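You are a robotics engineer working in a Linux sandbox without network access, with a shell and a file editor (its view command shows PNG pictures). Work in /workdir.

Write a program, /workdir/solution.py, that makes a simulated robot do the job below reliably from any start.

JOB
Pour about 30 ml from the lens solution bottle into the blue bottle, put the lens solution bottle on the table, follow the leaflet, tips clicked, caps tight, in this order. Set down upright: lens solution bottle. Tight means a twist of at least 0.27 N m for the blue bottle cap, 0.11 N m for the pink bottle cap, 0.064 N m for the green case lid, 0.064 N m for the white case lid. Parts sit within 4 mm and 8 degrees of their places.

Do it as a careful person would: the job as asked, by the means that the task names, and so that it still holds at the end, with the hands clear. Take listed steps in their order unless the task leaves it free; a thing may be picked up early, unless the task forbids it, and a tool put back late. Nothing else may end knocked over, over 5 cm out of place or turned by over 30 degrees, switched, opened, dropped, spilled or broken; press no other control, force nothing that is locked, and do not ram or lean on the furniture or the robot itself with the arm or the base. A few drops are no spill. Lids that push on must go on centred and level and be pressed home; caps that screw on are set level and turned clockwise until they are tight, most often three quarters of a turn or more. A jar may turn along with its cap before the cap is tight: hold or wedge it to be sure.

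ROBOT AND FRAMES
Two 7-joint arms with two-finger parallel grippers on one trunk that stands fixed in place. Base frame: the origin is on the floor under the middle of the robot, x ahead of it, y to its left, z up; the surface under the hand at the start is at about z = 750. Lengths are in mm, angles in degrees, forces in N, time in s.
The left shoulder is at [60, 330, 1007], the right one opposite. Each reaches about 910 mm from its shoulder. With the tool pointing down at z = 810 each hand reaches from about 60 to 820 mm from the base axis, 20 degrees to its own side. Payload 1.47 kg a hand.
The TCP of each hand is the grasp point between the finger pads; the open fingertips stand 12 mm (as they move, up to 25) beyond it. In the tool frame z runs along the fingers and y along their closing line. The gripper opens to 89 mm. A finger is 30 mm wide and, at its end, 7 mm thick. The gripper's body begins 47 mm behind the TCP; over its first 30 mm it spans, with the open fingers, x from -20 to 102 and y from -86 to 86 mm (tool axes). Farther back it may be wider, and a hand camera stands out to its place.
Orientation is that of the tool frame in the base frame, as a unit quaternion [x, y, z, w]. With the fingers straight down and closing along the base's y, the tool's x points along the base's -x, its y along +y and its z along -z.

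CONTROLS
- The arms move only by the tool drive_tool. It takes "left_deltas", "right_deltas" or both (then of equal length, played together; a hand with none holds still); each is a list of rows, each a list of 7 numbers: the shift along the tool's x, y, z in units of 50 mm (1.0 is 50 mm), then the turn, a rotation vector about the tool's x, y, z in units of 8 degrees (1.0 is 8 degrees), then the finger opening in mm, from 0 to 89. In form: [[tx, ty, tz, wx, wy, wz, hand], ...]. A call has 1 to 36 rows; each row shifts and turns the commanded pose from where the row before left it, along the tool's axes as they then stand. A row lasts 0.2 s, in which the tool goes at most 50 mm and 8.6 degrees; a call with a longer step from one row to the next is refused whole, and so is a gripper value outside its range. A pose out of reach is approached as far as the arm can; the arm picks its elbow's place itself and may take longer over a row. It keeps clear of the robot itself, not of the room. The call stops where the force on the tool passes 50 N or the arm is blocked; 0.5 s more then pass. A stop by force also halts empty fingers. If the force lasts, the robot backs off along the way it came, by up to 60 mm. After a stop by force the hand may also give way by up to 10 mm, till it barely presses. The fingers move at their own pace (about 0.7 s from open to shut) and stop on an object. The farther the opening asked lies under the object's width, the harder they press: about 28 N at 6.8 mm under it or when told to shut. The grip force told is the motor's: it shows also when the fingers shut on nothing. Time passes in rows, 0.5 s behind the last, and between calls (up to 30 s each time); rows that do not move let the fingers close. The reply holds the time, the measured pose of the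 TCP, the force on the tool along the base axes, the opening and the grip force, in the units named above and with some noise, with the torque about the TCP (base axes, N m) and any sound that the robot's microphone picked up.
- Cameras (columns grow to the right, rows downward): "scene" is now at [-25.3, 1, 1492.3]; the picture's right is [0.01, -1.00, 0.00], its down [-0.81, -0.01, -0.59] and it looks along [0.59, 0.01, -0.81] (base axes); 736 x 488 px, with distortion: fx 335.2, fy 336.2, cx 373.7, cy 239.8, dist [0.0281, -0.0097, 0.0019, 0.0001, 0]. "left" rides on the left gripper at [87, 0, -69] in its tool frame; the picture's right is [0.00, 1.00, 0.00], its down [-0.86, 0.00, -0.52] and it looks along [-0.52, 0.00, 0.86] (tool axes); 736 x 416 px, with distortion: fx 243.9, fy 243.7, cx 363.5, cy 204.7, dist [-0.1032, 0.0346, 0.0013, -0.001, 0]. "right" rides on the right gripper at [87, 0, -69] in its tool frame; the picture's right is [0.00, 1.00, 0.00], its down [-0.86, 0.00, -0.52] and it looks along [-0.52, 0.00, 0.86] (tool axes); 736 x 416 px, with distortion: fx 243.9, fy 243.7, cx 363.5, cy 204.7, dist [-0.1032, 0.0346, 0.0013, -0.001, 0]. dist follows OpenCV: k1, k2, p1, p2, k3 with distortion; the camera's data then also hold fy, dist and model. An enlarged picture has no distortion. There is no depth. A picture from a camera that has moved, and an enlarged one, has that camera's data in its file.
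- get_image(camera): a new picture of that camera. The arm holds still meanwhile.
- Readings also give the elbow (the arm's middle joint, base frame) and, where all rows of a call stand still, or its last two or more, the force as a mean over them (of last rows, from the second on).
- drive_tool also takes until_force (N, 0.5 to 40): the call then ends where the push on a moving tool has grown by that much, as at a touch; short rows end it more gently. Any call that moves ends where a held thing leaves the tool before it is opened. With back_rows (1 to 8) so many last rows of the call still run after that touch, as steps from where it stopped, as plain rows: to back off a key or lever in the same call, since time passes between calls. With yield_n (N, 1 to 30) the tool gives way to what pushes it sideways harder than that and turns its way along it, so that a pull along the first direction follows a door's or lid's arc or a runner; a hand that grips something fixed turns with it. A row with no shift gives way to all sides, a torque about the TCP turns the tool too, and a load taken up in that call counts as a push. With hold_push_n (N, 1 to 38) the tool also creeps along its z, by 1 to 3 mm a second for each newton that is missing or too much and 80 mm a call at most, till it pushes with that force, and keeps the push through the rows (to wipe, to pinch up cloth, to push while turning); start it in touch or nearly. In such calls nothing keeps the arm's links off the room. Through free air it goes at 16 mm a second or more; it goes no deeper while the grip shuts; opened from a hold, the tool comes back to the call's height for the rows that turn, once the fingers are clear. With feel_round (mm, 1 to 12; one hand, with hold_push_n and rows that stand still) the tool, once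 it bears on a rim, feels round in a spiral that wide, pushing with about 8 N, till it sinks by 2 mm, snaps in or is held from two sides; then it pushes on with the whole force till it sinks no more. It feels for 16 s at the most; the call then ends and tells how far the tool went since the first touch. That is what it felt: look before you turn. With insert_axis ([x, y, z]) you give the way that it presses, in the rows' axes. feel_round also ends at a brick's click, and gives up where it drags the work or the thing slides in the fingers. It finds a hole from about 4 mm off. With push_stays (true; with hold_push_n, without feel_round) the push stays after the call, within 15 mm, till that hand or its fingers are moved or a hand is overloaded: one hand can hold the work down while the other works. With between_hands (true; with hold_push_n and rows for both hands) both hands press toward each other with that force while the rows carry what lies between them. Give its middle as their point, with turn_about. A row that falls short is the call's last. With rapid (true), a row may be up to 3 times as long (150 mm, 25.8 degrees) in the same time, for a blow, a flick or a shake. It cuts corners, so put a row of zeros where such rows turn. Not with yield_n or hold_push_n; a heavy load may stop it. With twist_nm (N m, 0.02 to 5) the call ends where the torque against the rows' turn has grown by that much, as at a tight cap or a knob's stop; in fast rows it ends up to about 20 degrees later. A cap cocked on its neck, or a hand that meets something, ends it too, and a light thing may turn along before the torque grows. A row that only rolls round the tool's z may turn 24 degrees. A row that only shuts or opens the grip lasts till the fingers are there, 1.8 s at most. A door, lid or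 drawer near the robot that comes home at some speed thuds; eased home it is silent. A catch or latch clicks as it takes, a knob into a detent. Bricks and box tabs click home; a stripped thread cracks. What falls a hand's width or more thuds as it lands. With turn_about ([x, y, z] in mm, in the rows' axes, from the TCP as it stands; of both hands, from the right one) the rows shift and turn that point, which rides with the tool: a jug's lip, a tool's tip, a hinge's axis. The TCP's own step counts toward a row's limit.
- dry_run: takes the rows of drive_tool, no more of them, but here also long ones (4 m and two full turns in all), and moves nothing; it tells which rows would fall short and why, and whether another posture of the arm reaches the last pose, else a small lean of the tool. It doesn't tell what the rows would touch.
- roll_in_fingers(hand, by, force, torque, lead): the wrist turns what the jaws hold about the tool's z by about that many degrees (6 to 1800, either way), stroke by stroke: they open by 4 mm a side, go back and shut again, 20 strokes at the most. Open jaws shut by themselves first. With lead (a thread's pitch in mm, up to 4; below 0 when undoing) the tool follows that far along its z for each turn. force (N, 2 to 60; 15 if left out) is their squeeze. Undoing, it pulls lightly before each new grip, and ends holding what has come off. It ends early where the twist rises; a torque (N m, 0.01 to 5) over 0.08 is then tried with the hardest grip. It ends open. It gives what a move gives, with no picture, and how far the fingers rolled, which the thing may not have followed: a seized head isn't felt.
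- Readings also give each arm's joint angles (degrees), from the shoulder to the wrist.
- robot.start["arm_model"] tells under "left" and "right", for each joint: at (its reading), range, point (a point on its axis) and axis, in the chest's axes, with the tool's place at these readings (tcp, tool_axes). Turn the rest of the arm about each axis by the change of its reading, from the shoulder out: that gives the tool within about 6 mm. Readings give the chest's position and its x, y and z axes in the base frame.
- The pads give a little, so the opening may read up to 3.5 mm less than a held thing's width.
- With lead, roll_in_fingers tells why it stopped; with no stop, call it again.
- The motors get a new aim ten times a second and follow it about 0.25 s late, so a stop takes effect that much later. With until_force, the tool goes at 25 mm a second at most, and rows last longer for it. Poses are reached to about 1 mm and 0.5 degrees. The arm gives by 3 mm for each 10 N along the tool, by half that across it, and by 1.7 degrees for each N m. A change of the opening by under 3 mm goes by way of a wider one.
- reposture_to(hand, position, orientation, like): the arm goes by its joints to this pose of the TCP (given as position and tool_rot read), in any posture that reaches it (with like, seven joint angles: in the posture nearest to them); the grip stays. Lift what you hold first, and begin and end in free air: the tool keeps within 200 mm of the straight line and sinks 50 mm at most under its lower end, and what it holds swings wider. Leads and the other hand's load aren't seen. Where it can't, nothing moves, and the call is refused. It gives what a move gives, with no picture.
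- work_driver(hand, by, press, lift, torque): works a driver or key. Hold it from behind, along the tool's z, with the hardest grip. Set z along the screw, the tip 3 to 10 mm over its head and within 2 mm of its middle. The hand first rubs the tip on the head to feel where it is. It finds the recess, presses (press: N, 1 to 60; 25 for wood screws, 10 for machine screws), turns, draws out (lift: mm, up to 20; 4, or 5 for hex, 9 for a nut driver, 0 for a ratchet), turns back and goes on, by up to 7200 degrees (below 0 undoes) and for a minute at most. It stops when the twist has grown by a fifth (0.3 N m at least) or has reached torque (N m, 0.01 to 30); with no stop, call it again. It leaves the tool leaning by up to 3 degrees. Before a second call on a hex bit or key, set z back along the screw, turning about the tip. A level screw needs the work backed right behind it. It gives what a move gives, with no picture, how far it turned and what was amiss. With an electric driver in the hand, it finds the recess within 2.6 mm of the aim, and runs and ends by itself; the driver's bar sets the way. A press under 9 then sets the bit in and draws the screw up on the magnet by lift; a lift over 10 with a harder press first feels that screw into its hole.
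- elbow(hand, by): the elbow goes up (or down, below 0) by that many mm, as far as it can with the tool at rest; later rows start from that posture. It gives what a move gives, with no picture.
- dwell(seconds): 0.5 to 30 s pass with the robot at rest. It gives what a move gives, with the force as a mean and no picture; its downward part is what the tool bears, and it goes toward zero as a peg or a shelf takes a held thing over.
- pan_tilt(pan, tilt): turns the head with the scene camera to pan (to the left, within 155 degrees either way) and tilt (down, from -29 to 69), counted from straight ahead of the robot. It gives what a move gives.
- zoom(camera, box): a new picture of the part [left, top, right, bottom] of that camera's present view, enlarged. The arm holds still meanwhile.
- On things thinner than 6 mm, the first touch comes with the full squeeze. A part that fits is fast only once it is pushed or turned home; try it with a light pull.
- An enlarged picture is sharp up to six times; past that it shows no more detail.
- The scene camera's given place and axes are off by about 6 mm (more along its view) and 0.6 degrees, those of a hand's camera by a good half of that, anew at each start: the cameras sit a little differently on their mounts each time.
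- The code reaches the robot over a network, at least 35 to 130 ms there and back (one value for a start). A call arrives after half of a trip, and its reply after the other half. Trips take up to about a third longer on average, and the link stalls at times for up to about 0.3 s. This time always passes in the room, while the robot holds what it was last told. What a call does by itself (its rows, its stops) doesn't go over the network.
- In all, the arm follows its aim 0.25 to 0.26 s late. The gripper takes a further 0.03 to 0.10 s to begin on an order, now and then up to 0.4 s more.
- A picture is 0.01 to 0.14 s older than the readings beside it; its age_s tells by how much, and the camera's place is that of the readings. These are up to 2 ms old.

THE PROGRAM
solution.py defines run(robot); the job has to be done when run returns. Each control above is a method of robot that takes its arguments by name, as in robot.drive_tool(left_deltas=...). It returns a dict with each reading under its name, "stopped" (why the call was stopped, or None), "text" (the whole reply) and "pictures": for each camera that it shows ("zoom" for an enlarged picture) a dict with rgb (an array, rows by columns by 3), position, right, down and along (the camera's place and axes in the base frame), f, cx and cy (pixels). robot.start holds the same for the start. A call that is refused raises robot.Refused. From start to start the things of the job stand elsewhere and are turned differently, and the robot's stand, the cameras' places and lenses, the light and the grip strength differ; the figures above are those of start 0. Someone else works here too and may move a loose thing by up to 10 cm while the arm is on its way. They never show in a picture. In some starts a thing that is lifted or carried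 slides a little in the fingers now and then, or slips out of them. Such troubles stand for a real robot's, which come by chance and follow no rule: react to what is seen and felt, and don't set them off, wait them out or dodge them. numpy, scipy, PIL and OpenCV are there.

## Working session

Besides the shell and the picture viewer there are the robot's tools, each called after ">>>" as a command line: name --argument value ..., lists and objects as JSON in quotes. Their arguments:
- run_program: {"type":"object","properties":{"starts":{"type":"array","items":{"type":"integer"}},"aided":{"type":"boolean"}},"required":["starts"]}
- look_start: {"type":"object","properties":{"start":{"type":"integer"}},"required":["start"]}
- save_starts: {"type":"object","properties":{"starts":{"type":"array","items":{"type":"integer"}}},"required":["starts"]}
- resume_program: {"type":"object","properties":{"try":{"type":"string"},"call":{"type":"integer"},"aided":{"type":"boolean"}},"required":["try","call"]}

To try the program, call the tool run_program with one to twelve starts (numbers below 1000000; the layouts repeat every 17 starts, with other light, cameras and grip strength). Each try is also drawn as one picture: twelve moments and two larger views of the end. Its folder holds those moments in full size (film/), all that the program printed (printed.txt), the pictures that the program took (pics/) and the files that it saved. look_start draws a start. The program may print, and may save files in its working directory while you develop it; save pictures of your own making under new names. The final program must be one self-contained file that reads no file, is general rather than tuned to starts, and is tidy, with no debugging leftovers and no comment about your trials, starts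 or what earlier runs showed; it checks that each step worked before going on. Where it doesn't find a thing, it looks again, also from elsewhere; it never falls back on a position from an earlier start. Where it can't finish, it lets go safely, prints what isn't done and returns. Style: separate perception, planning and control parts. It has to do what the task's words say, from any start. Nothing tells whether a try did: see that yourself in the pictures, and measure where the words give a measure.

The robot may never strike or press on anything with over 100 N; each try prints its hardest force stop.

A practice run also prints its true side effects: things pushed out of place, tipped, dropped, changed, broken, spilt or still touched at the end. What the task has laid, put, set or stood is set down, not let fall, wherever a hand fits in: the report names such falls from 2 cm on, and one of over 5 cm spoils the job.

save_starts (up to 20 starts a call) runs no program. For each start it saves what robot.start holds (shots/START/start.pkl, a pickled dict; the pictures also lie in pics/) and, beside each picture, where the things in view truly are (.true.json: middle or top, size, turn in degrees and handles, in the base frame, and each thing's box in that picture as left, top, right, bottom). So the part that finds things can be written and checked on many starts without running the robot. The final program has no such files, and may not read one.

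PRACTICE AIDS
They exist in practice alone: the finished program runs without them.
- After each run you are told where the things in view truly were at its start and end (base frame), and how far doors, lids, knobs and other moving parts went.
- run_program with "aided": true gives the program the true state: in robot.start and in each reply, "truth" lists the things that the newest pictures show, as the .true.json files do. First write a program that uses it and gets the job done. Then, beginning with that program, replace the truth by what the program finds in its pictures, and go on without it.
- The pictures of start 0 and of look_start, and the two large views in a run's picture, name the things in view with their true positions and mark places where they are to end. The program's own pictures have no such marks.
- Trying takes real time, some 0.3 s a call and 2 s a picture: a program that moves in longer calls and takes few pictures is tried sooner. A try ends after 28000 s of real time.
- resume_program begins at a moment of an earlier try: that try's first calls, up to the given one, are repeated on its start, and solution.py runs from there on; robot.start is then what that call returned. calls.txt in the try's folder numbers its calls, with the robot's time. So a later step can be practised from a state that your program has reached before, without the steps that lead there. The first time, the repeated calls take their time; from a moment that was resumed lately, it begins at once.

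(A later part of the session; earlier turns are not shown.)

>>> run_program --starts '[678901,49]' --aided true

```text
start 678901: the program ran to its end; ended at 646 s after 423 calls; force stops 0; side effects: none; picture: runs/051_start678901/film.png
truly, at the start (base frame, mm): lens solution bottle middle [385.0, 372.0, 828.0], turned -132.0 degrees; blue bottle middle [511.0, 87.0, 796.0], turned 46.0 degrees; table top [665.0, 80.0, 750.0], turned -90.0 degrees; travel caddy middle [317.0, -65.0, 772.0], turned -118.0 degrees; pink bottle middle [496.0, -308.0, 796.0], turned -132.0 degrees; twin case middle [479.0, 17.0, 767.0], turned 34.0 degrees; blue dropper tip middle [285.0, 215.0, 770.0], turned 165.0 degrees; blue bottle cap middle [515.0, 146.0, 775.0], turned 18.0 degrees; pink dropper tip middle [505.0, -194.0, 770.0], turned 8.0 degrees; pink bottle cap middle [332.0, -276.0, 775.0], turned 1.0 degrees; green case lid middle [332.0, 249.0, 764.0], turned -67.0 degrees; white case lid middle [424.0, -104.0, 764.0], turned -80.0 degrees; cream work board middle [415.0, -55.0, 754.0], turned -89.0 degrees; lens solution bottle flip lid middle [523.0, 446.0, 771.0], turned to -0.0 degrees (shut 0.0, open 150.0); lens solution bottle cap middle [523.0, 445.0, 759.0], turned -72.0 degrees; leaflet middle [715.0, -70.0, 883.0], turned -94.0 degrees
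truly, at the end (base frame, mm): lens solution bottle middle [385.0, 372.0, 828.0], turned -132.0 degrees; blue bottle middle [511.0, 87.0, 796.0], turned 46.0 degrees; table top [665.0, 80.0, 750.0], turned -90.0 degrees; travel caddy middle [306.0, -68.0, 772.0], turned -125.0 degrees; pink bottle middle [350.0, -193.0, 796.0], turned -64.0 degrees; twin case middle [479.0, 17.0, 767.0], turned 34.0 degrees; blue dropper tip middle [284.0, 215.0, 770.0], turned 165.0 degrees; blue bottle cap middle [515.0, 146.0, 775.0], turned 18.0 degrees; pink dropper tip middle [505.0, -194.0, 770.0], turned 8.0 degrees; pink bottle cap middle [332.0, -276.0, 775.0], turned 1.0 degrees; green case lid middle [332.0, 249.0, 764.0], turned -67.0 degrees; white case lid middle [424.0, -104.0, 764.0], turned -80.0 degrees
truly, parts that move: lens solution bottle flip lid turns from 0 (shut) to 150 (open) degrees: -0 at the start, -0 to -0 on the way, -0 at the end
0 e [-1.2 -0.1] r 1.0 d-3.6 F[0. 1. 4.] d-3.6 F[ 1.  0. -0.] end 0.2 caddy [-1.  -0.2] tilt 0
1 e [ 1.7 -0.6] r 1.0 d-3.2 F[ 0.  1. -0.] end 0.4 caddy [ 1.  -1.1] tilt 0
2 e [1.5 2. ] r 1.0 d-3.0 F[-1. -1.  0.] end 0.2 caddy [0.7 1. ] tilt 0
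3 e [ 1.1 -0.4] r 1.6 d-3.6 F[0. 0. 0.] end 0.4 caddy [ 0.5 -0.3] tilt 0
4 e [-0.7  1.7] r 1.6 d-3.4 F[-0.  0. -0.] end 0.3 caddy [-0.5  1.1] tilt 0
5 e [-2.2  1.2] r 1.6 d-2.8 F[-1.  0.  1.] d-3.6 F[-0. -0. -0.] end 0.5 caddy [-1.9  1.1] tilt 0
6 e [ 0.6 -1.1] r 1.0 d-3.6 F[-1.  0. -1.] end 0.3 caddy [ 0.4 -1.3] tilt 0
7 e [-1.5  1. ] r 1.0 d-3.1 F[2. 2. 0.] d-3.7 F[-1. -0. -1.] end 0.3 caddy [-1.6  1.2] tilt 0
8 e [-2.4 -0.8] r 1.0 d-1.5 F[0. 0. 0.] end 0.2 caddy [-1. -1.] tilt 0
9 e [1.2 0.2] r 1.6 d-3.4 F[-1. -1.  1.] end 0.2 caddy [ 0.8 -0.7] tilt 0
10 e [ 0.  -1.8] r 1.6 d-2.3 F[-1.  0. -0.] d-4.0 F[-0. -1.  0.] end 0.2 caddy [-0.2 -3. ] tilt 0
11 e [-2.4 -0.6] r 1.6 d-1.7 F[ 1. -0. -0.] end 0.4 caddy [-1.8 -0.7] tilt 0
12 e [-0.6  1.1] r 1.0 d-3.6 F[ 2. -0.  0.] end 0.2 caddy [-1.1  0.4] tilt 0
13 e [ 0.4 -1.7] r 1.0 d-3.8 F[ 0.  0. -0.] end 0.5 caddy [-0.2 -2. ] tilt 0
14 e [-0.8  2.4] r 1.0 d-2.2 F[-1. -2.  3.] d-3.7 F[-1. -0.  0.] end 0.4 caddy [-1.   1.5] tilt 0
15 e [-1.1  0.3] r 1.6 d-3.8 F[ 0. -0.  1.] end 0.4 caddy [-1.2 -0.9] tilt 0
16 e [1.2 1.3] r 1.6 end 0.3 caddy [-0.3  1.1] tilt 0
17 e [-2.1  1.4] r 1.6 d-2.1 F[1. 0. 0.] d-3.4 F[-0. -2.  1.] end 0.5 caddy [-2.2  1.1] tilt 0

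start 49: the program ran to its end; ended at 612 s after 420 calls; force stops 0; side effects: none; picture: runs/051_start49/film.png
truly, at the start (base frame, mm): lens solution bottle middle [442.0, 316.0, 828.0], turned 160.0 degrees; blue bottle middle [332.0, -196.0, 796.0], turned -91.0 degrees; table top [715.0, -20.0, 750.0], turned -90.0 degrees; travel caddy middle [380.0, -67.0, 772.0], turned -16.0 degrees; pink bottle middle [571.0, -245.0, 796.0], turned -146.0 degrees; twin case middle [595.0, 25.0, 767.0], turned -105.0 degrees; blue dropper tip middle [335.0, 44.0, 770.0], turned -15.0 degrees; blue bottle cap middle [585.0, -143.0, 775.0], turned -162.0 degrees; pink dropper tip middle [524.0, -85.0, 770.0], turned -176.0 degrees; pink bottle cap middle [318.0, -288.0, 775.0], turned 54.0 degrees; green case lid middle [319.0, 136.0, 764.0], turned -21.0 degrees; white case lid middle [425.0, -230.0, 764.0], turned -39.0 degrees; cream work board middle [477.0, -93.0, 754.0], turned -92.0 degrees
truly, at the end (base frame, mm): lens solution bottle middle [442.0, 316.0, 828.0], turned 160.0 degrees; blue bottle middle [331.0, -196.0, 796.0], turned -91.0 degrees; table top [715.0, -20.0, 750.0], turned -90.0 degrees; travel caddy middle [366.0, -65.0, 772.0], turned -9.0 degrees; pink bottle middle [493.0, 0.0, 796.0], turned -145.0 degrees; twin case middle [595.0, 25.0, 767.0], turned -105.0 degrees; blue dropper tip middle [335.0, 44.0, 770.0], turned -15.0 degrees; blue bottle cap middle [585.0, -143.0, 775.0], turned -162.0 degrees; pink dropper tip middle [524.0, -85.0, 770.0], turned -176.0 degrees; pink bottle cap middle [318.0, -287.0, 775.0], turned 54.0 degrees; green case lid middle [319.0, 136.0, 764.0], turned -21.0 degrees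; white case lid middle [425.0, -229.0, 764.0], turned -39.0 degrees
truly, parts that move: lens solution bottle flip lid turns from 0 (shut) to 150 (open) degrees: -0 at the start, -0 to -0 on the way, -0 at the end
0 e [-1.2 -0.1] r 1.0 end 0.3 caddy [-0.8 -0.1] tilt 0
1 e [ 1.7 -0.6] r 1.0 d-3.3 F[-1.  0. -0.] end 0.3 caddy [ 0.5 -0.1] tilt 0
2 e [1.5 2. ] r 1.0 d-2.8 F[ 0. -1.  0.] end 0.3 caddy [0.9 1.1] tilt 0
3 e [ 1.1 -0.4] r 1.6 end 0.3 caddy [-0.   0.3] tilt 0
4 e [-0.7  1.7] r 1.6 d-2.4 F[ 1. -1.  0.] d-3.6 F[-1.  0. -1.] end 0.0 caddy [-1.1  0.8] tilt 0
5 e [-2.2  1.2] r 1.6 d-2.8 F[1. 0. 1.] d-4.2 F[ 0. -0. -0.] end 0.1 caddy [-2.   0.5] tilt 0
6 e [ 0.6 -1.1] r 1.0 end 0.4 caddy [-0.2 -0.3] tilt 1
7 e [-1.5  1. ] r 1.0 d-3.7 F[ 1. -1. -0.] end 0.3 caddy [-1.1  0.7] tilt 0
8 e [-2.4 -0.8] r 1.0 d-2.1 F[1. 1. 2.] d-2.5 F[2. 0. 0.] d-3.8 F[ 0. -0. -0.] end 0.2 caddy [-3.7 -1.1] tilt 0
9 e [1.2 0.2] r 1.6 end 0.1 caddy [ 0.4 -0.1] tilt 0
10 e [ 0.  -1.8] r 1.6 d-3.4 F[ 0. -0.  0.] end 0.1 caddy [-1.2 -1.2] tilt 0
11 e [-2.4 -0.6] r 1.6 end -3.6 caddy [-2.6 -0.6] tilt 0
12 e [-0.6  1.1] r 1.0 d-3.8 F[-0. -0. -0.] end 0.5 caddy [-0.9  0.5] tilt 0
13 e [ 0.4 -1.7] r 1.0 d-3.4 F[-0.  1.  3.] d-3.7 F[-0.  1. -1.] end 0.3 caddy [-0.1 -1.2] tilt 0
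14 e [-0.8  2.4] r 1.0 d-1.8 F[ 0.  0. -0.] d-2.7 F[ 0. -1.  0.] d-3.6 F[ 0. -0. -1.] end 0.2 caddy [-1.3  0.7] tilt 0
15 e [-1.1  0.3] r 1.6 d-3.2 F[ 0.  1. -0.] end 0.2 caddy [-0.6  0.2] tilt 0
16 e [1.2 1.3] r 1.6 d-2.8 F[1. 0. 0.] end 0.4 caddy [0.7 0.9] tilt 0
17 e [-2.1  1.4] r 1.6 d-2.9 F[-0.  0. -0.] end 0.2 caddy [-1.4  0.8] tilt 0
```

```bash
cd /workdir && cat dev/build.sh && cat dev/x50.py && grep -n "def insert" -A75 src/g_assembly.py
```

```text
#!/bin/bash
# final: dev/build.sh ; with logging: dev/build.sh dbg
cd /workdir; if [ "$1" = dbg ]; then cat src/*.py dev/dbg.py > solution.py; else cat src/*.py > solution.py; fi; python3 -m pyflakes solution.py 2>/dev/null | head; python3 -c "import ast;ast.parse(open('solution.py').read())"


def run(robot):
    J=Job(robot);J.get_ready();name='pink bottle';seat=SEATS[name];hand=J.fetch(name)
    J.start_course(put_course(hand.stance,J.world.in_its_seat(name),seat.depth,J.room(hand)));top=hand.aim
    rng=np.random.default_rng(1)
    def tr(n): return next((t for t in robot.get_image(camera=hand.name)['truth'] if t['name']==n),None)
    for k in range(18):
        J.locate(hand,'caddy',12);J.check_load(hand);target=J.world.in_its_seat(name);c0=J.world.things['caddy'].p
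        e=(1.2,1.8,2.5)[k%3]*bearing(rng.uniform(0,360));radius=(1.0,1.6)[k//3%2]
        pose=pose_holding(hand.load,target,hand.aim.heading).shifted(e);entry=pose.raised(seat.depth+2.5)
        hand.touch(entry.raised(2),4.0,speed=4.0);hand.settle(entry);notes=[]
        for j in range(4):
            if not hand.touch(entry.raised(-9),3.0,speed=0.8): break
            d=hand.held.p[2]-target.p[2]-24;pushed=hand.aim.raised(-1.2);r=radius*(1+0.4*j)
            hand.move(pushed,*(pushed.shifted(p) for p in circle(r,0,count=8)),pushed.shifted(vec(r,0,0)),pushed,ease=False)
            notes.append('d%.1f F%s'%(d,np.round(hand.force,0)))
        else: notes.append('STUCK')
        if 'STUCK' not in notes: hand.touch(pose.raised(-9.6),7.0,speed=1.5)
        end=hand.held.p[2]-target.p[2];b=tr('pink bottle')
        hand.move(hand.aim.at_height(entry.p[2]+5),speed=5.0);hand.move(top,speed=10.0)
        c1=J.locate(hand,'caddy',12).p
        print(k,'e',np.round(e[:2],1),'r',radius,*notes,'end %.1f'%end,'caddy',np.round((c1-c0)[:2],1),'tilt',b and b['tilt'])
    J.clear_hands()
61:    def insert(self, hand, target):
62-        """Lowers the part by touch till it is home; where it catches on a rim, tries again a little to the side."""
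63-        seat, misses = SEATS[target.name], []
64-        for _ in range(seat.tries):
65-            pose = pose_holding(hand.load, target, hand.aim.heading).shifted(likely_opening(misses, seat.play))
66-            entry = pose.raised(seat.depth + 2.5)
67-            if not hand.touch(entry.raised(2), 4.0, speed=4.0):
68-                hand.settle(entry)
69-                if not (target.shape is BOTTLE and hand.touch(entry.raised(-8), 3.0, speed=0.8)):
70-                    hand.touch(pose.raised(-4 - 0.8 * seat.push), seat.push, speed=1.5)
71-            if target.shape is TIP and "snap" in hand.reply["text"]:
72-                print(f"The {target.name} has clicked.")
73-                return
74-            if hand.held.p[2] > target.p[2] + 2.0:
75-                self.check_load(hand)
76-            if -3.0 < hand.held.p[2] - target.p[2] < 2.0:
77-                return
78-            if hand.held.p[2] < target.p[2]:
79-                break
80-            misses.append(hand.held.p - target.p)
81-            hand.move(hand.aim.at_height(max(entry.p[2], hand.p[2]) + 3), speed=5.0)
82-        hand.move(hand.aim.at_height(entry.p[2] + 30), speed=8.0)
83-        raise Setback(f"the {target.name} does not go in")
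84-
85-    def tighten_cap(self, name):
86-        cap, bottle = self.thing(name), self.thing(name.replace("cap", "bottle"))
87-        hold, turn = capping_courses(self.stances(), cap, bottle, self.world)
88-        holder = self.start_course(hold)
89-        shift = (self.locate(holder, name, 8).p - bottle.p) * (1, 1, 0)
90-        before, pose = (pose.shifted(shift) for pose in hold.poses)
91-        holder.move(before, speed=10.0)
92-        try:
93-            if holder.touch(pose, 6.0, speed=4.0):
94-                raise Setback(f"the fingers met something at the {bottle.name}")
95-            holder.settle(pose, within=0.6)
96-            self.close_on(holder, bottle)
97-            self.screw(name, turn)
98-        finally:
99-            holder.grip(hold.width)
100-            holder.move(before, speed=10.0)
101-        self.park_empty_hands()
102-
103-    def tighten_lid(self, name):
104-        """The caddy holds the case; the push on the lid keeps the caddy from turning, or nearly so."""
105-        if name not in self.tightened:
106-            self.screw(name, lid_course(self.stances(), self.thing(name), self.world))
107-            self.park_empty_hands()
108-        self.inspect("caddy")
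109-
110-    def screw(self, name, course):
111-        """Turns a cap or lid clockwise, stroke by stroke, till it is well past the twist that counts as tight."""
112-        hand = self.start_course(course)
113-        thing, before = self.locate(hand, name, 6), hand.aim
114-        start, span = turning_pose(thing, course.poses[1].heading), course.poses[1].heading - course.poses[-1].heading
115-        twists, turned, midway = [0.0], 0.0, start.turned(-span / 2)
116-        try:
117-            hand.move(midway.at_height(before.p[2] - 20), speed=10.0)
118-            if hand.touch(midway, 6.0, speed=3.0):
119-                raise Setback(f"the fingers met something at the {name}")
120-            hand.settle(midway)
121-            while not is_tight(name, twists):
122-                if turned > 900:
123-                    raise Setback(f"the {name} does not get tight")
124-                hand.move(start, ease=False)
125-                self.close_on(hand, thing)
126-                self.stroke(hand, name, start.turned(-span).raised(-2.5), twists)
127-                turned += start.heading - hand.aim.heading
128-                hand.grip(course.width)
129-            self.tightened |= {name}
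130-            print(f"The {name} is tight at {max(twists):.2f} N m, after {turned:.0f} degrees.")
131-        finally:
132-            lowest = self.world.in_its_seat(name).p[2] - THREAD_LENGTH[thing.shape]
133-            self.world.update(replace(thing, p=at_height(thing.p, max(thing.p[2] - THREAD_PITCH * turned / 360, lowest))))
134-            hand.grip(course.width)
135-            hand.move(hand.aim.at_height(before.p[2]), speed=10.0)
136-        self.locate(hand, name, 8)
```

```bash
cd /workdir && wc -l src/*.py && cat dev/sub.py
```

```text
   147 src/a_geometry.py
   189 src/a_parts.py
   296 src/b_fit.py
    32 src/b_level.py
   324 src/b_survey.py
   225 src/c_reach.py
   290 src/c_steps.py
   228 src/d_arm.py
   250 src/e_handling.py
   106 src/f_pouring.py
   156 src/g_assembly.py
    82 src/h_job.py
  2325 total
def sub(f,a,b,n=1):
    f='/workdir/src/'+f+'.py' if '/' not in f else f
    s=open(f).read();assert s.count(a)==n,(f,a,s.count(a));open(f,'w').write(s.replace(a,b))
```

```bash
cd /workdir && cat src/g_assembly.py | sed -n 1,62p; sed -n 136,160p src/g_assembly.py; cat src/h_job.py; cat src/f_pouring.py; cat src/b_level.py
```

```text
# =============================================================================
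# Control: the steps of the leaflet
# =============================================================================

TIGHT = {"blue cap": 0.27, "pink cap": 0.11, "green lid": 0.064, "white lid": 0.064}
THREAD_PITCH = 3.0
THREAD_LENGTH = {CAP: 4.0, LID: 3.0}


def is_tight(name, twists):
    """One twist far above what is asked will do, or several that are clearly above it."""
    return twists[-1] > 1.3 * TIGHT[name] + 0.07 or sum(twist > 1.15 * TIGHT[name] + 0.035 for twist in twists) >= 5


class Assembly(Handling):
    """Seats the parts in the caddy and screws the caps and lids tight."""

    tightened = frozenset()

    def fetch(self, name):
        """Takes a part in a hand that can bring it to its seat, if need be by way of the board's middle."""
        for _ in range(2):
            self.stand_up(name)
            thing, seat = self.thing(name), self.world.in_its_seat(name)
            course, _ = transfer(self.stances(), thing, [seat], SEATS[name].depth, self.world)
            if course:
                return self.take(course, name)
            self.move_part(name, standing_places(thing, self.world, vec(400, 0, 0)))
        raise Setback(f"no arm can bring the {name} to its place")

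    def seat(self, name):
        if name in self.world.seated:
            self.confirm_seated(name)
            return
        seat, hand = SEATS[name], self.fetch(name)
        self.start_course(put_course(hand.stance, self.world.in_its_seat(name), seat.depth, self.room(hand)))
        self.locate(hand, seat.base, 12 if seat.base == "caddy" else 6)
        self.require_firm_hold(hand)
        target = self.world.in_its_seat(name)
        self.insert(hand, target)
        self.let_go(hand, target)
        self.world.note_seated(name)
        self.check_seated(self.locate(hand, name, 4))
        self.park(hand)

    def check_seated(self, thing):
        if flat_distance(thing.p, self.world.in_its_seat(thing.name).p) > 4.0:
            raise Setback(f"the {thing.name} sits off its place")

    def confirm_seated(self, name):
        """A second look at a part that seemed to be amiss; if it really is, it counts as loose again."""
        try:
            self.inspect(name)
        except Setback:
            if self.world.things[name].match == 0.0:
                self.world.note_seated(name, False)
            raise

    def insert(self, hand, target):
        """Lowers the part by touch till it is home; where it catches on a rim, tries again a little to the side."""
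        self.locate(hand, name, 8)

    def stroke(self, hand, name, end, twists):
        """One clockwise stroke under a light push, in small steps once the thread bites; notes the twists."""
        pushed, deeper = hand.aim.at_height(end.p[2]), 0.0
        if twists[-1] < 0.05:
            hand.follow([pushed, end], turn=3.0, ease=False, twist_nm=0.08)
            twists.append(self.twist(hand))
        else:
            hand.move(pushed, ease=False)
        while not is_tight(name, twists) and hand.aim.heading > end.heading + 1:
            deeper = min(deeper + 0.7 * (hand.force[2] < 5.0), 2.8)
            hand.move(replace(end.raised(-deeper), heading=max(hand.aim.heading - 2.5, end.heading)), ease=False)
            twists.append(self.twist(hand))

    def twist(self, hand):
        readings = [hand.moment[2]]
        while np.mean(readings) > 0.04 and len(readings) < 3:
            hand.hold_still(1)
            readings.append(hand.moment[2])
        return np.mean(readings)


# =============================================================================
# Control: the whole job
# =============================================================================

class Job(Pouring, Assembly):
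    """Runs the steps in their order; after a setback it looks over the table again and repeats the step."""

    ATTEMPTS = 8

    def steps(self):
        def each(words, action, *names):
            return [(words.format(name), functools.partial(action, name)) for name in names]

        return [
            ("find the parts", self.get_ready),
            ("pour 30 ml into the blue bottle", self.fill),
            ("stand the lens bottle on the table", self.stand_lens_bottle),
            *each("seat the {}", self.seat, "blue bottle", "pink bottle", "blue tip", "pink tip", "blue cap", "pink cap"),
            *each("tighten the {}", self.tighten_cap, "blue cap", "pink cap"),
            *each("seat the {}", self.seat, "case", "green lid"),
            *each("tighten the {}", self.tighten_lid, "green lid"),
            *each("seat the {}", self.seat, "white lid"),
            *each("tighten the {}", self.tighten_lid, "white lid"),
            ("check the finished set", self.check_result),
        ]

    def carry_out(self):
        steps = self.steps()
        try:
            while steps and self.achieve(*steps[0]):
                del steps[0]
        finally:
            self.achieve("clear the hands", self.clear_hands)
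        undone = [words for words, _ in steps]
        if self.filled > TOO_MUCH:
            undone.insert(0, f"keep to about 30 ml in the blue bottle, which holds {self.filled:.0f} ml")
        print("Not done: " + "; ".join(undone) if undone else "The job is done.")

    def achieve(self, words, action):
        """Repeats a step till it works. A picture that leaves a fit without data counts as a setback, too."""
        for attempt in range(self.ATTEMPTS):
            try:
                if self.world:
                    self.world.attempt = attempt
                if attempt:
                    self.park_empty_hands()
                    self.survey(attempt)
                    self.clear_hands()
                action()
                return True
            except (Setback, self.robot.Refused, ValueError, cv2.error) as setback:
                print(f"Could not {words} at attempt {attempt + 1}: {setback}")
        return False

    def clear_hands(self):
        self.park_empty_hands()
        for hand in self.hands.values():
            if hand.load:
                self.put_down(hand, resting_places(hand.held, self.world))
                self.park(hand)

    def get_ready(self):
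        """Finds the parts, and how the cameras sit; a part that stays unseen is looked for again when its turn comes."""
        if not self.world:
            for hand in self.hands.values():
                hand.untwist()
            self.survey(0)
        for name in PARTS if self.world.attempt < 2 else ():
            self.thing(name)
        for hand in self.hands.values():
            if not hand.camera.shift.any():
                self.calibrate_camera(hand)

    def check_result(self):
        for name in ("lens bottle", *TIGHT):
            self.inspect(name)


def run(robot):
    Job(robot).carry_out()


# =============================================================================
# Control: pouring
# =============================================================================

DOSE, ENOUGH, TOO_MUCH = 30.0, 26.5, 36.0
AFTER_RUN, LEAST_RISE = 4.5, 1.2
NEWTONS_PER_ML, ML_PER_DEGREE = 0.00981, 12.0


class Pouring(Handling):
    """Fills the blue bottle with one hand while the other hand's camera watches the level."""

    filled = 0.0

    def fill(self):
        if self.filled >= ENOUGH:
            return
        hand = self.take_lens_bottle()
        watcher = self.other(hand)
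        pour, watch = pouring_courses(hand.stance, watcher.stance, self.thing("blue bottle"), self.world)
        self.start_course(pour)
        self.go(watcher, watch.poses[0])
        try:
            for lean in (45, 62, 70):
                self.locate(watcher, "blue bottle", 10)
                self.require_firm_hold(hand)
                self.lean_to(hand, lean)
            self.dose(hand, watcher)
        finally:
            if hand.load:
                self.lean_to(hand, 0)
        self.park(watcher)

    def take_lens_bottle(self):
        """Takes the lens bottle, after moving the blue bottle if the arms have no room to pour where it stands."""
        self.stand_up("blue bottle")
        for _ in range(3):
            lens, bottle = self.thing("lens bottle"), self.thing("blue bottle")
            pick, _ = transfer(self.stances(), lens, resting_places(lens, self.world), 0.0, self.world, SIDE_GRIP)
            places = pouring_places(pick, self.stances(), self.world) if pick else iter(())
            first = next(places, None)
            if first is bottle:
                return self.take(pick, lens.name)
            if first:
                self.move_part(bottle.name, [first, *itertools.islice(places, 2)])
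        raise Setback("there is no way to pour")

    def lean_to(self, hand, lean, speed=15.0, turn=3.0, ease=True):
        """Leans the lens bottle, keeping its lip on the way to the blue bottle's mouth."""
        now = upright_tilt(hand.load) - hand.aim.tilt
        between = [knot for knot in (22, 45, 62, 70, 76) if min(now, lean) + 2 < knot < max(now, lean) - 2]
        path = [pouring_pose(hand.load, self.thing("blue bottle").top, hand.aim.heading, knot)
                for knot in (*sorted(between, reverse=bool(lean < now)), lean)]
        if abs(lean - now) > 10:
            self.check_way(hand, path)
        hand.move(*path, speed=speed, turn=turn, ease=ease)

    def weigh(self, hand):
        return -np.mean([self.robot.dwell(seconds=10)[hand.name + "_mean force"][2] for _ in range(6)])

    def dose(self, hand, watcher):
        """Pours by the level that is seen; the weight lost checks it.

        Should the level be lost from view, a least rise for each step of a running flow and a limit to the lean stop it.
        """
        bottle, weight, before = self.thing("blue bottle"), self.weigh(hand), self.filled
        onset = 79.5 - (weight - 3.0) / NEWTONS_PER_ML / ML_PER_DEGREE
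        lean, limit = onset - 4.0, onset + 2.5 + (DOSE - before) / ML_PER_DEGREE
        self.require_firm_hold(hand)
        self.lean_to(hand, lean, speed=3.0, turn=1.0)

        def wall():
            return far_wall(watcher.look(bottle.at(45 * UP), 48), bottle)

        empty = wall()
        for _ in range(5):
            running_at, stop_at = max(DOSE / 2, self.filled + 2), max(DOSE - AFTER_RUN, (DOSE + self.filled) / 2)
            try:
                while self.filled < stop_at and lean < limit:
                    lean += 0.25 if self.filled < 18 else 0.12
                    self.lean_to(hand, lean, ease=False)
                    least = self.filled + LEAST_RISE if self.filled >= running_at else max(self.filled - 2, 0.0)
                    self.filled = np.clip(volume_risen_to(empty, wall()), least, self.filled + 10)
            finally:
                if hand.load:
                    self.lean_to(hand, lean - 8, turn=4.0, ease=False)
            weighed = before + (weight - self.weigh(hand)) / NEWTONS_PER_ML
            seen = max(before, np.median([volume_risen_to(empty, wall()) for _ in range(3)]))
            self.filled = seen if abs(seen - weighed) < 10 else weighed
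            if self.filled >= ENOUGH:
                print(f"The blue bottle holds {seen:.0f} ml by its level and {weighed:.0f} ml by weight.")
                return
            lean, limit = lean - 0.5, lean + (DOSE - self.filled) / ML_PER_DEGREE
            self.lean_to(hand, lean, speed=3.0, turn=1.0)
        raise Setback("the blue bottle does not fill")

    def stand_lens_bottle(self):
        """Puts the lens bottle on the table, or makes sure that it stands there."""
        hand = next((hand for hand in self.hands.values() if hand.load), None)
        if hand:
            self.put_down(hand, resting_places(hand.held, self.world))
            self.park(hand)
        elif self.world.inside_board(self.inspect("lens bottle").p) > -LENS_BOTTLE.radius:
            self.move_part("lens bottle", resting_places(self.thing("lens bottle"), self.world), SIDE_GRIP)


# =============================================================================
# Perception: the liquid in the blue bottle
# =============================================================================

LEVELS = np.arange(8.0, 54.0, 0.5)
INNER_RADIUS, INNER_FLOOR = 16.8, 1.7


def far_wall(view, bottle):
    """The colours seen on the inside of the bottle's far wall, by level and round the wall."""
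    away = azimuth(bottle.p - view.eye)
    arc = np.array([INNER_RADIUS * bearing(away + angle) for angle in np.linspace(-45, 45, 31)])
    return view.sample(bottle.p + arc + LEVELS[:, None, None] * UP)


def volume_risen_to(before, after):
    """The ml up to the level below which the far wall has changed its look; 0 if there is no such level.

    Above the label the liquid may hardly change the brightness, but it makes the blue greyer.
    """
    change = after - before * np.nanmedian(after[-20:] / before[-20:])
    red, _, blue = np.nanmedian(change, axis=1).T
    strength = np.nanmedian(np.linalg.norm(change, axis=-1), axis=1) + np.abs(red - blue)
    changed = np.nan_to_num(np.clip(strength / 0.25, 0, 1))
    steps = sum(ndimage.correlate1d(changed, np.repeat([0.5, -0.5], span) / span, mode="nearest") for span in (4, 12))
    above = np.cumsum(changed[::-1])[::-1] / np.arange(len(changed), 0, -1)
    best = np.argmax(steps - above)
    if steps[best] < 0.24:
        return 0.0
    return math.pi * INNER_RADIUS ** 2 * (LEVELS[best] - INNER_FLOOR) / 1000
```

```bash
cd /workdir && cat src/d_arm.py; grep -n "def check_load" -A40 src/e_handling.py; grep -n "def likely_opening" -A22 src/*.py; grep -n "def circle" -A8 src/*.py; grep -n "SEATS" -A14 src/a_parts.py | head -60; ls
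```

```text
# =============================================================================
# Control: one arm
# =============================================================================

class Setback(Exception):
    """A step did not work out; the caller may look again and repeat it."""


class Arm:
    """Drives one arm along poses and keeps track of what it has been told."""

    MAX_ROWS = 36

    def __init__(self, robot, name):
        self.robot, self.name = robot, name
        self.read(robot.start)
        self.opening = min(OPEN, self.width)
        roll = SIDE[name] * robot.start[name + "_joint angles"][6]
        self.aim = self.measured(azimuth(self.p - SHOULDER[name]) + roll)
        self.told_p, self.told_R, self.doubt = self.p, self.R, 0.5

    def read(self, reply):
        prefix = self.name + "_"
        self.reply = reply
        self.p = np.array(reply[prefix + "position"], float)
        self.R = Rotation.from_quat(reply[prefix + "tool_rot"]).as_matrix()
        self.width, self.joints = reply[prefix + "width"], vec(*reply[prefix + "joint angles"])
        self.force = np.array(reply.get(prefix + "mean force", reply[prefix + "wrist_force"]), float)
        self.moment = np.array(reply[prefix + "moment"], float)

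    def measured(self, heading_near):
        heading = wrap(azimuth(self.R[:, 1]) + 90.0, heading_near)
        tilt = math.degrees(math.atan2(self.R[:, 2] @ bearing(heading), -self.R[2, 2]))
        return Pose(self.p, heading, tilt)

    def rows(self, path, speed, turn, opening, ease=True):
        """The rows that lead along a path of poses, gently at each leg's ends."""
        rows, last, p, R = [], self.aim, self.told_p, self.told_R
        last = replace(last, p=p)
        for goal in path:
            spin = abs(goal.heading - last.heading) + abs(goal.tilt - last.tilt)
            spin += np.linalg.norm(turn_between(R, last.R))
            count = math.ceil(max(np.linalg.norm(goal.p - last.p) / speed, spin / turn, goal is path[-1]))
            shares = np.ones(count)
            if ease and count > 1:
                shares = np.concatenate([[0.35], np.ones(count - 1), [0.5, 0.15]])
            for share in np.cumsum(shares) / shares.sum():
                pose = last.toward(goal, share)
                rows.append([*(R.T @ (pose.p - p) / 50), *(turn_between(R, pose.R) / 8), opening])
                p, R = pose.p, pose.R
            last = goal
        return [[float(value) for value in row] for row in rows]

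    def shortfall(self, path):
        """Why the arm could not follow this path, or None if it can."""
        rows = self.rows(path, 150.0, 30.0, self.opening, ease=False)
        if len(rows) > self.MAX_ROWS:
            rows = self.rows(path, 400.0, 80.0, self.opening, ease=False)
        text = self.robot.dry_run(**{self.name + "_deltas": rows})["text"]
        return None if "every row is in reach" in text else text

    def drive(self, rows, **options):
        """Plays rows; tells whether all of them ran."""
        for first in range(0, len(rows), self.MAX_ROWS):
            self.read(self.robot.drive_tool(**{self.name + "_deltas": rows[first:first + self.MAX_ROWS]}, **options))
            if self.reply["stopped"] or "out of reach" in self.reply["text"]:
                self.forget_aim()
                return False
        return True

    def complaint(self):
        short = [line for line in self.reply["text"].splitlines() if "out of reach" in line]
        return self.reply["stopped"] or " ".join(short)

    def forget_aim(self):
        self.aim = self.measured(self.aim.heading)
        self.told_p, self.told_R, self.doubt = self.p, self.R, 4.0

    def follow(self, path, speed=40.0, turn=7.5, opening=None, ease=True, **options):
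        """Moves along a path; tells whether it got to the end."""
        if opening is not None:
            self.opening = opening
        rows = self.rows(path, speed, turn, self.opening, ease)
        self.aim = path[-1]
        self.told_p, self.told_R = self.aim.p, self.aim.R
        if not self.drive(rows, **options):
            return False
        if np.linalg.norm(self.force) < 5.0:
            self.learn_aim(0.3 + (50 * np.linalg.norm(rows[-1][:3]) / 6) ** 2)
        return True

    def learn_aim(self, noise):
        """In free air the tool scatters about the commanded pose, which shows where that is."""
        gain = self.doubt / (self.doubt + noise)
        self.told_p = self.told_p + gain * (self.p - self.told_p)
        self.told_R = self.told_R @ rot_about(gain * turn_between(self.told_R, self.R))
        self.doubt = (1 - gain) * self.doubt + 0.02

    def move(self, *path, **options):
        if not self.follow(list(path), **options):
            raise Setback(f"the {self.name} arm was held up: {self.complaint()}")

    def settle(self, pose, within=0.4, tries=6):
        """Repeats small corrections, as the joints stick and slip, till the tool is at the pose."""
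        for attempt in range(tries):
            error = pose.p - self.p
            if np.linalg.norm(error[:2]) < within and abs(error[2]) < 1.0:
                return
            self.move(pose.shifted(np.clip(0.6 * error, -0.6, 0.6) * (attempt > 0)), speed=3.0)

    def touch(self, goal, force, speed=1.0):
        """Moves slowly toward a pose; tells whether something was met on the way."""
        start = self.aim
        if self.follow([goal], speed=speed, ease=False, until_force=force):
            return False
        if not self.reply["stopped"]:
            raise Setback(f"the {self.name} arm cannot reach")
        line = unit(goal.p - start.p)
        self.aim = replace(goal, p=start.p + line * (line @ (self.p - start.p)))
        self.told_p, self.told_R, self.doubt = self.aim.p, self.aim.R, 0.3
        return True

    def hold_still(self, count=3, **options):
        return self.drive([[0.0] * 6 + [float(self.opening)]] * count, **options)

    def grip(self, opening):
        self.opening = opening
        self.hold_still(2)
        return self.width


class Hand(Arm):
    """An arm with its camera and with the part that it holds (load, in the tool frame)."""

    def __init__(self, robot, name):
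        super().__init__(robot, name)
        self.chain, self.camera = Chain(robot.start, name), Camera()
        self.first_view, self.first_p, self.first_R = View(robot.start["pictures"][name], self.camera), self.p, self.R
        self.load, self.load_width, self.load_look = None, 0.0, None
        self.at_rest = True

    @property
    def stance(self):
        return Stance(self.chain, self.aim, self.joints, min(self.width, OPEN), self.load, self.shortfall)

    @property
    def held(self):
        return self.load.carried(self.p, self.R)

    def drive(self, rows, **options):
        done, self.at_rest = super().drive(rows, **options), False
        if self.load and (self.width < self.load_width - 5 or "left the tool" in self.reply["text"]):
            raise Setback(self.note_slip())
        return done

    def note_slip(self):
        """Finds out whether a part that slipped has gone, or whether the fingers have caught it by its narrow top."""
        load, self.load = self.load, None
        if self.grip(0.0) < 3.0:
            return f"the {load.name} slipped out of the fingers"
        slide = (grip_for(load.carried(self.p, self.R)).height + 6 - load.shape.height) * self.R[2]
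        self.load, self.load_width = load.moved(slide), self.width
        self.load_look = self.load_look and self.load_look.moved(slide)
        return f"the {load.name} slipped and is held by its top"

    def rest(self):
        if not self.at_rest:
            self.read(self.robot.dwell(seconds=0.5))
            self.at_rest = True

    def view_of(self, picture):
        """The camera is placed by the tool's readings, so that what it sees suits the arm."""
        turn = self.R @ self.first_R.T
        place = dict(zip(("right", "down", "along"), self.first_view.given_axes @ turn.T),
                     position=self.p + turn @ (self.first_view.given_eye - self.first_p))
        centres, radii = hand_spheres(round(min(self.width, OPEN)))
        return View({**picture, **place}, self.camera, (self.p + centres @ self.R.T, radii))

    def glance(self):
        self.rest()
        return self.view_of(self.robot.get_image(camera=self.name)["pictures"][self.name])

    def look(self, point, radius):
        """An enlarged picture of what lies round a point."""
        self.rest()
        as_at_first = self.first_p + self.first_R @ self.R.T @ (point - self.p)
        centre, half = self.first_view.project(as_at_first), radius / self.first_view.pixel_size(as_at_first)
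        box = np.clip([centre - half * vec(1.3, 1), centre + half * vec(1.3, 1)], 0, self.first_view.rgb.shape[1::-1])
        if np.min(box[1] - box[0]) < 12:
            raise Setback(f"the {self.name} camera cannot see the place")
        return self.view_of(self.robot.zoom(camera=self.name, box=box.ravel().tolist())["pictures"]["zoom"])

    def travel(self, path, **options):
        """A longer move, checked with the robot beforehand and slower with a bottle in the hand.

        A slanted hand comes down beside things that may have been moved meanwhile, so it does that by touch.
        """
        reason = self.shortfall(path)
        if reason:
            raise Setback(reason)
        if self.load and self.load.shape in (BOTTLE, LENS_BOTTLE):
            options.update(speed=24.0, turn=6.0)
        *way, goal = path
        if abs(goal.tilt) < 25 or way[-1].p[2] < goal.p[2] + 10:
            self.move(*path, **options)
            return
        self.move(*way, **options)
        if self.touch(goal, 6.0, speed=5.0):
            self.move(way[-1], speed=10.0)
            raise Setback(f"the {self.name} hand met something on its way down")

    def untwist(self):
        """Takes the arm from free air to its parking pose in its usual posture, if the robot finds a way."""
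        if np.abs(self.joints - PARKED_JOINTS).max() < 10:
            return
        pose = PARKED[self.name]
        try:
            self.read(self.robot.reposture_to(hand=self.name, position=pose.p.tolist(), like=PARKED_JOINTS.tolist(),
                                              orientation=Rotation.from_matrix(pose.R).as_quat().tolist()))
        except self.robot.Refused:
            return
        self.aim, self.at_rest = pose, False
        self.told_p, self.told_R, self.doubt = pose.p, pose.R, 2.0
        if self.reply["stopped"]:
            self.forget_aim()
            raise Setback(f"the {self.name} arm was held up: {self.complaint()}")
150:    def check_load(self, hand):
151-        """Looks at the held part and notes how it has slid in the fingers; tells whether that could be made out."""
152-        if hand.load.shape is LENS_BOTTLE:
153-            view = hand.glance()
154-            seen = track_glass(hand.held, view, hand.R).seen_from(hand.p, hand.R)
155-            if seen.match > 0.5 and np.any(np.abs(seen.top - hand.load.top) > (1.6, 9.0, 3.0)):
156-                hand.load = seen
157-            return seen.match > 0.5
158-        view, before = self.view_of_load(hand), hand.load_look
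159-        seen = slid_down(before.carried(hand.p, hand.R), view).seen_from(hand.p, hand.R)
160-        slide, swivel = seen.middle - before.middle, before.R @ turn_between(before.R, seen.R)
161-        clear = seen.match > (0.5 if seen.shape is BOTTLE else 0.6) * before.match
162-        if clear and max(np.linalg.norm(slide), np.linalg.norm(swivel)) > 1.0:
163-            hand.load, hand.load_look = hand.load.moved(slide, swivel), before.moved(slide, swivel)
164-        return clear
165-
166-    def require_firm_hold(self, hand):
167-        if not self.check_load(hand) and self.world.attempt < 4:
168-            raise Setback(f"the {hand.load.name} has shifted in the fingers")
169-
170-    # ----- Taking and putting down
171-
172-    def take(self, course, name):
173-        """Picks up a part along a planned course; returns the hand."""
174-        hand, expected = self.start_course(course), self.thing(name)
175-        heading, tilt = course.end.pose.heading, course.end.pose.tilt
176-        thing = self.locate(hand, name, 18)
177-        if abs(thing.lean - expected.lean) > 20:
178-            raise Setback(f"the {name} does not rest as it seemed to")
179-        pose = grasp_pose(thing, heading, tilt)
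180-        before = hand.stance.within_reach(before_grasp(thing, pose))
181-        self.check_way(hand, [before, pose], name)
182-        hand.move(before, speed=15.0)
183-        try:
184-            if hand.touch(pose, 6.0, speed=5.0):
185-                raise Setback(f"the fingers met something at the {name}")
186-            if thing.shape is not LENS_BOTTLE and not thing.fallen:
187-                thing = self.locate(hand, name, 4)
188-            pose = grasp_pose(thing, heading, tilt)
189-            hand.settle(pose, within=0.7)
190-            self.close_on(hand, thing)
src/c_steps.py:124:def likely_opening(misses, play):
src/c_steps.py-125-    """The offset at which a seat's opening most likely lies, given those at which a part has met its rim."""
src/c_steps.py-126-    grid = square_grid(4.5, 0.5)
src/c_steps.py-127-    chances = np.exp(-np.sum(grid ** 2, axis=1) / 4.2)
src/c_steps.py-128-    for miss in misses:
src/c_steps.py-129-        chances *= np.where(np.linalg.norm((grid - miss / play)[:, :2], axis=1) < 1.0, 0.15, 1.0)
src/c_steps.py-130-    return play * grid[np.argmax((distance.cdist(grid, grid) < 1.17) @ chances)]
src/c_steps.py-131-
src/c_steps.py-132-
src/c_steps.py-133-def transfer(stances, thing, targets, depth, world, tilts=(0,)):
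src/c_steps.py-134-    """The best way for one arm to take a part to the first of some targets that can be reached: (pick, target)."""
src/c_steps.py-135-    rooms = {name: Room(world, other_arm(stances, name), [thing.name]) for name in stances}
src/c_steps.py-136-    picks = [pick for name, stance in stances.items()
src/c_steps.py-137-             for pick in itertools.islice(pick_courses(stance, thing, rooms[name], tilts), 1 if thing.shape.round else 2)]
src/c_steps.py-138-    for target in targets if picks else ():
src/c_steps.py-139-        found = [(pick, put_course(pick.end, target, depth, rooms[pick.end.chain.name])) for pick in picks]
src/c_steps.py-140-        found = [(pick.cost + put.cost, pick) for pick, put in found if put]
src/c_steps.py-141-        if found:
src/c_steps.py-142-            return min(found, key=lambda entry: entry[0])[1], target
src/c_steps.py-143-    return None, None
src/c_steps.py-144-
src/c_steps.py-145-
src/c_steps.py-146-def other_arm(stances, name):
src/a_parts.py:3:def circle(radius, z, x=0.0, y=0.0, count=48):
src/a_parts.py-4-    angles = np.linspace(0, 2 * np.pi, count, endpoint=False)
src/a_parts.py-5-    return np.column_stack([x + radius * np.cos(angles), y + radius * np.sin(angles), np.full(count, z)])
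src/a_parts.py-6-
src/a_parts.py-7-
src/a_parts.py-8-def rounded_box(length, width, corner, z, y=0.0):
src/a_parts.py-9-    outline = circle(corner, z) @ rot_z(3.75).T
src/a_parts.py-10-    return outline + np.sign(outline) * (length / 2 - corner, width / 2 - corner, 0) + (0, y, 0)
src/a_parts.py-11-
92:SEATS = {"case": Seat("caddy", SLOT, 7.0, 6.0)}
93-for colour, well in WELLS.items():
94:    SEATS[f"{colour} bottle"] = Seat("caddy", well, 24.0, 7.0, play=1.2, tries=7)
95:    SEATS[f"{colour} tip"] = Seat(f"{colour} bottle", 69.0 * UP, 7.0, 16.0)
96:    SEATS[f"{colour} cap"] = Seat(f"{colour} tip", -2.0 * UP, 26.0, 3.0)
97-for colour, cup in CUPS.items():
98:    SEATS[f"{colour} lid"] = Seat("case", cup + 11.5 * UP, 6.5, 3.0)
99-
100-
101-def caddy_with(seated):
102-    """The caddy's shape, marked with the rims of the hollows that are still empty."""
103-    rims = {f"{colour} bottle": circle(18.7, 28, *well[:2]) for colour, well in WELLS.items()}
104-    rims["case"] = rounded_box(69.2, 29.2, 0.3, 28, SLOT[1])
105-    return replace(CADDY, marks=tuple((rim, "hollow") for name, rim in rims.items() if name not in seated))
106-
107-
108-PARTS = {
109-    "caddy": (caddy_with(()), "dark"), "case": (CASE, "green"), "lens bottle": (LENS_BOTTLE, "clear"),
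110-    "blue cap": (CAP, "blue"), "pink cap": (CAP, "pink"),
111-    "blue tip": (TIP, "blue"), "pink tip": (TIP, "pink"),
112-    "green lid": (LID, "green"), "white lid": (LID, "white"),
dev
pics
runs
shots
show_truth.py
solution.py
src
start0
POUR (run 012): left hand side grasp, camera ON TOP: Rg=Rz(az)@Ry(-(90-20))@DOWN@Rz(180), 72 above table; tip about closing axis; right cam watches at el 25. weight 2.95N, onset ~79deg, ~12ml/deg; slow flow dribbles back ~10mm along the neck. Level visible in blue bottle.
dry_run reply text: 'every row is in reach' | 'left hand would fall short: ...'. drive: '<hand> hand out of reach' in text.
```

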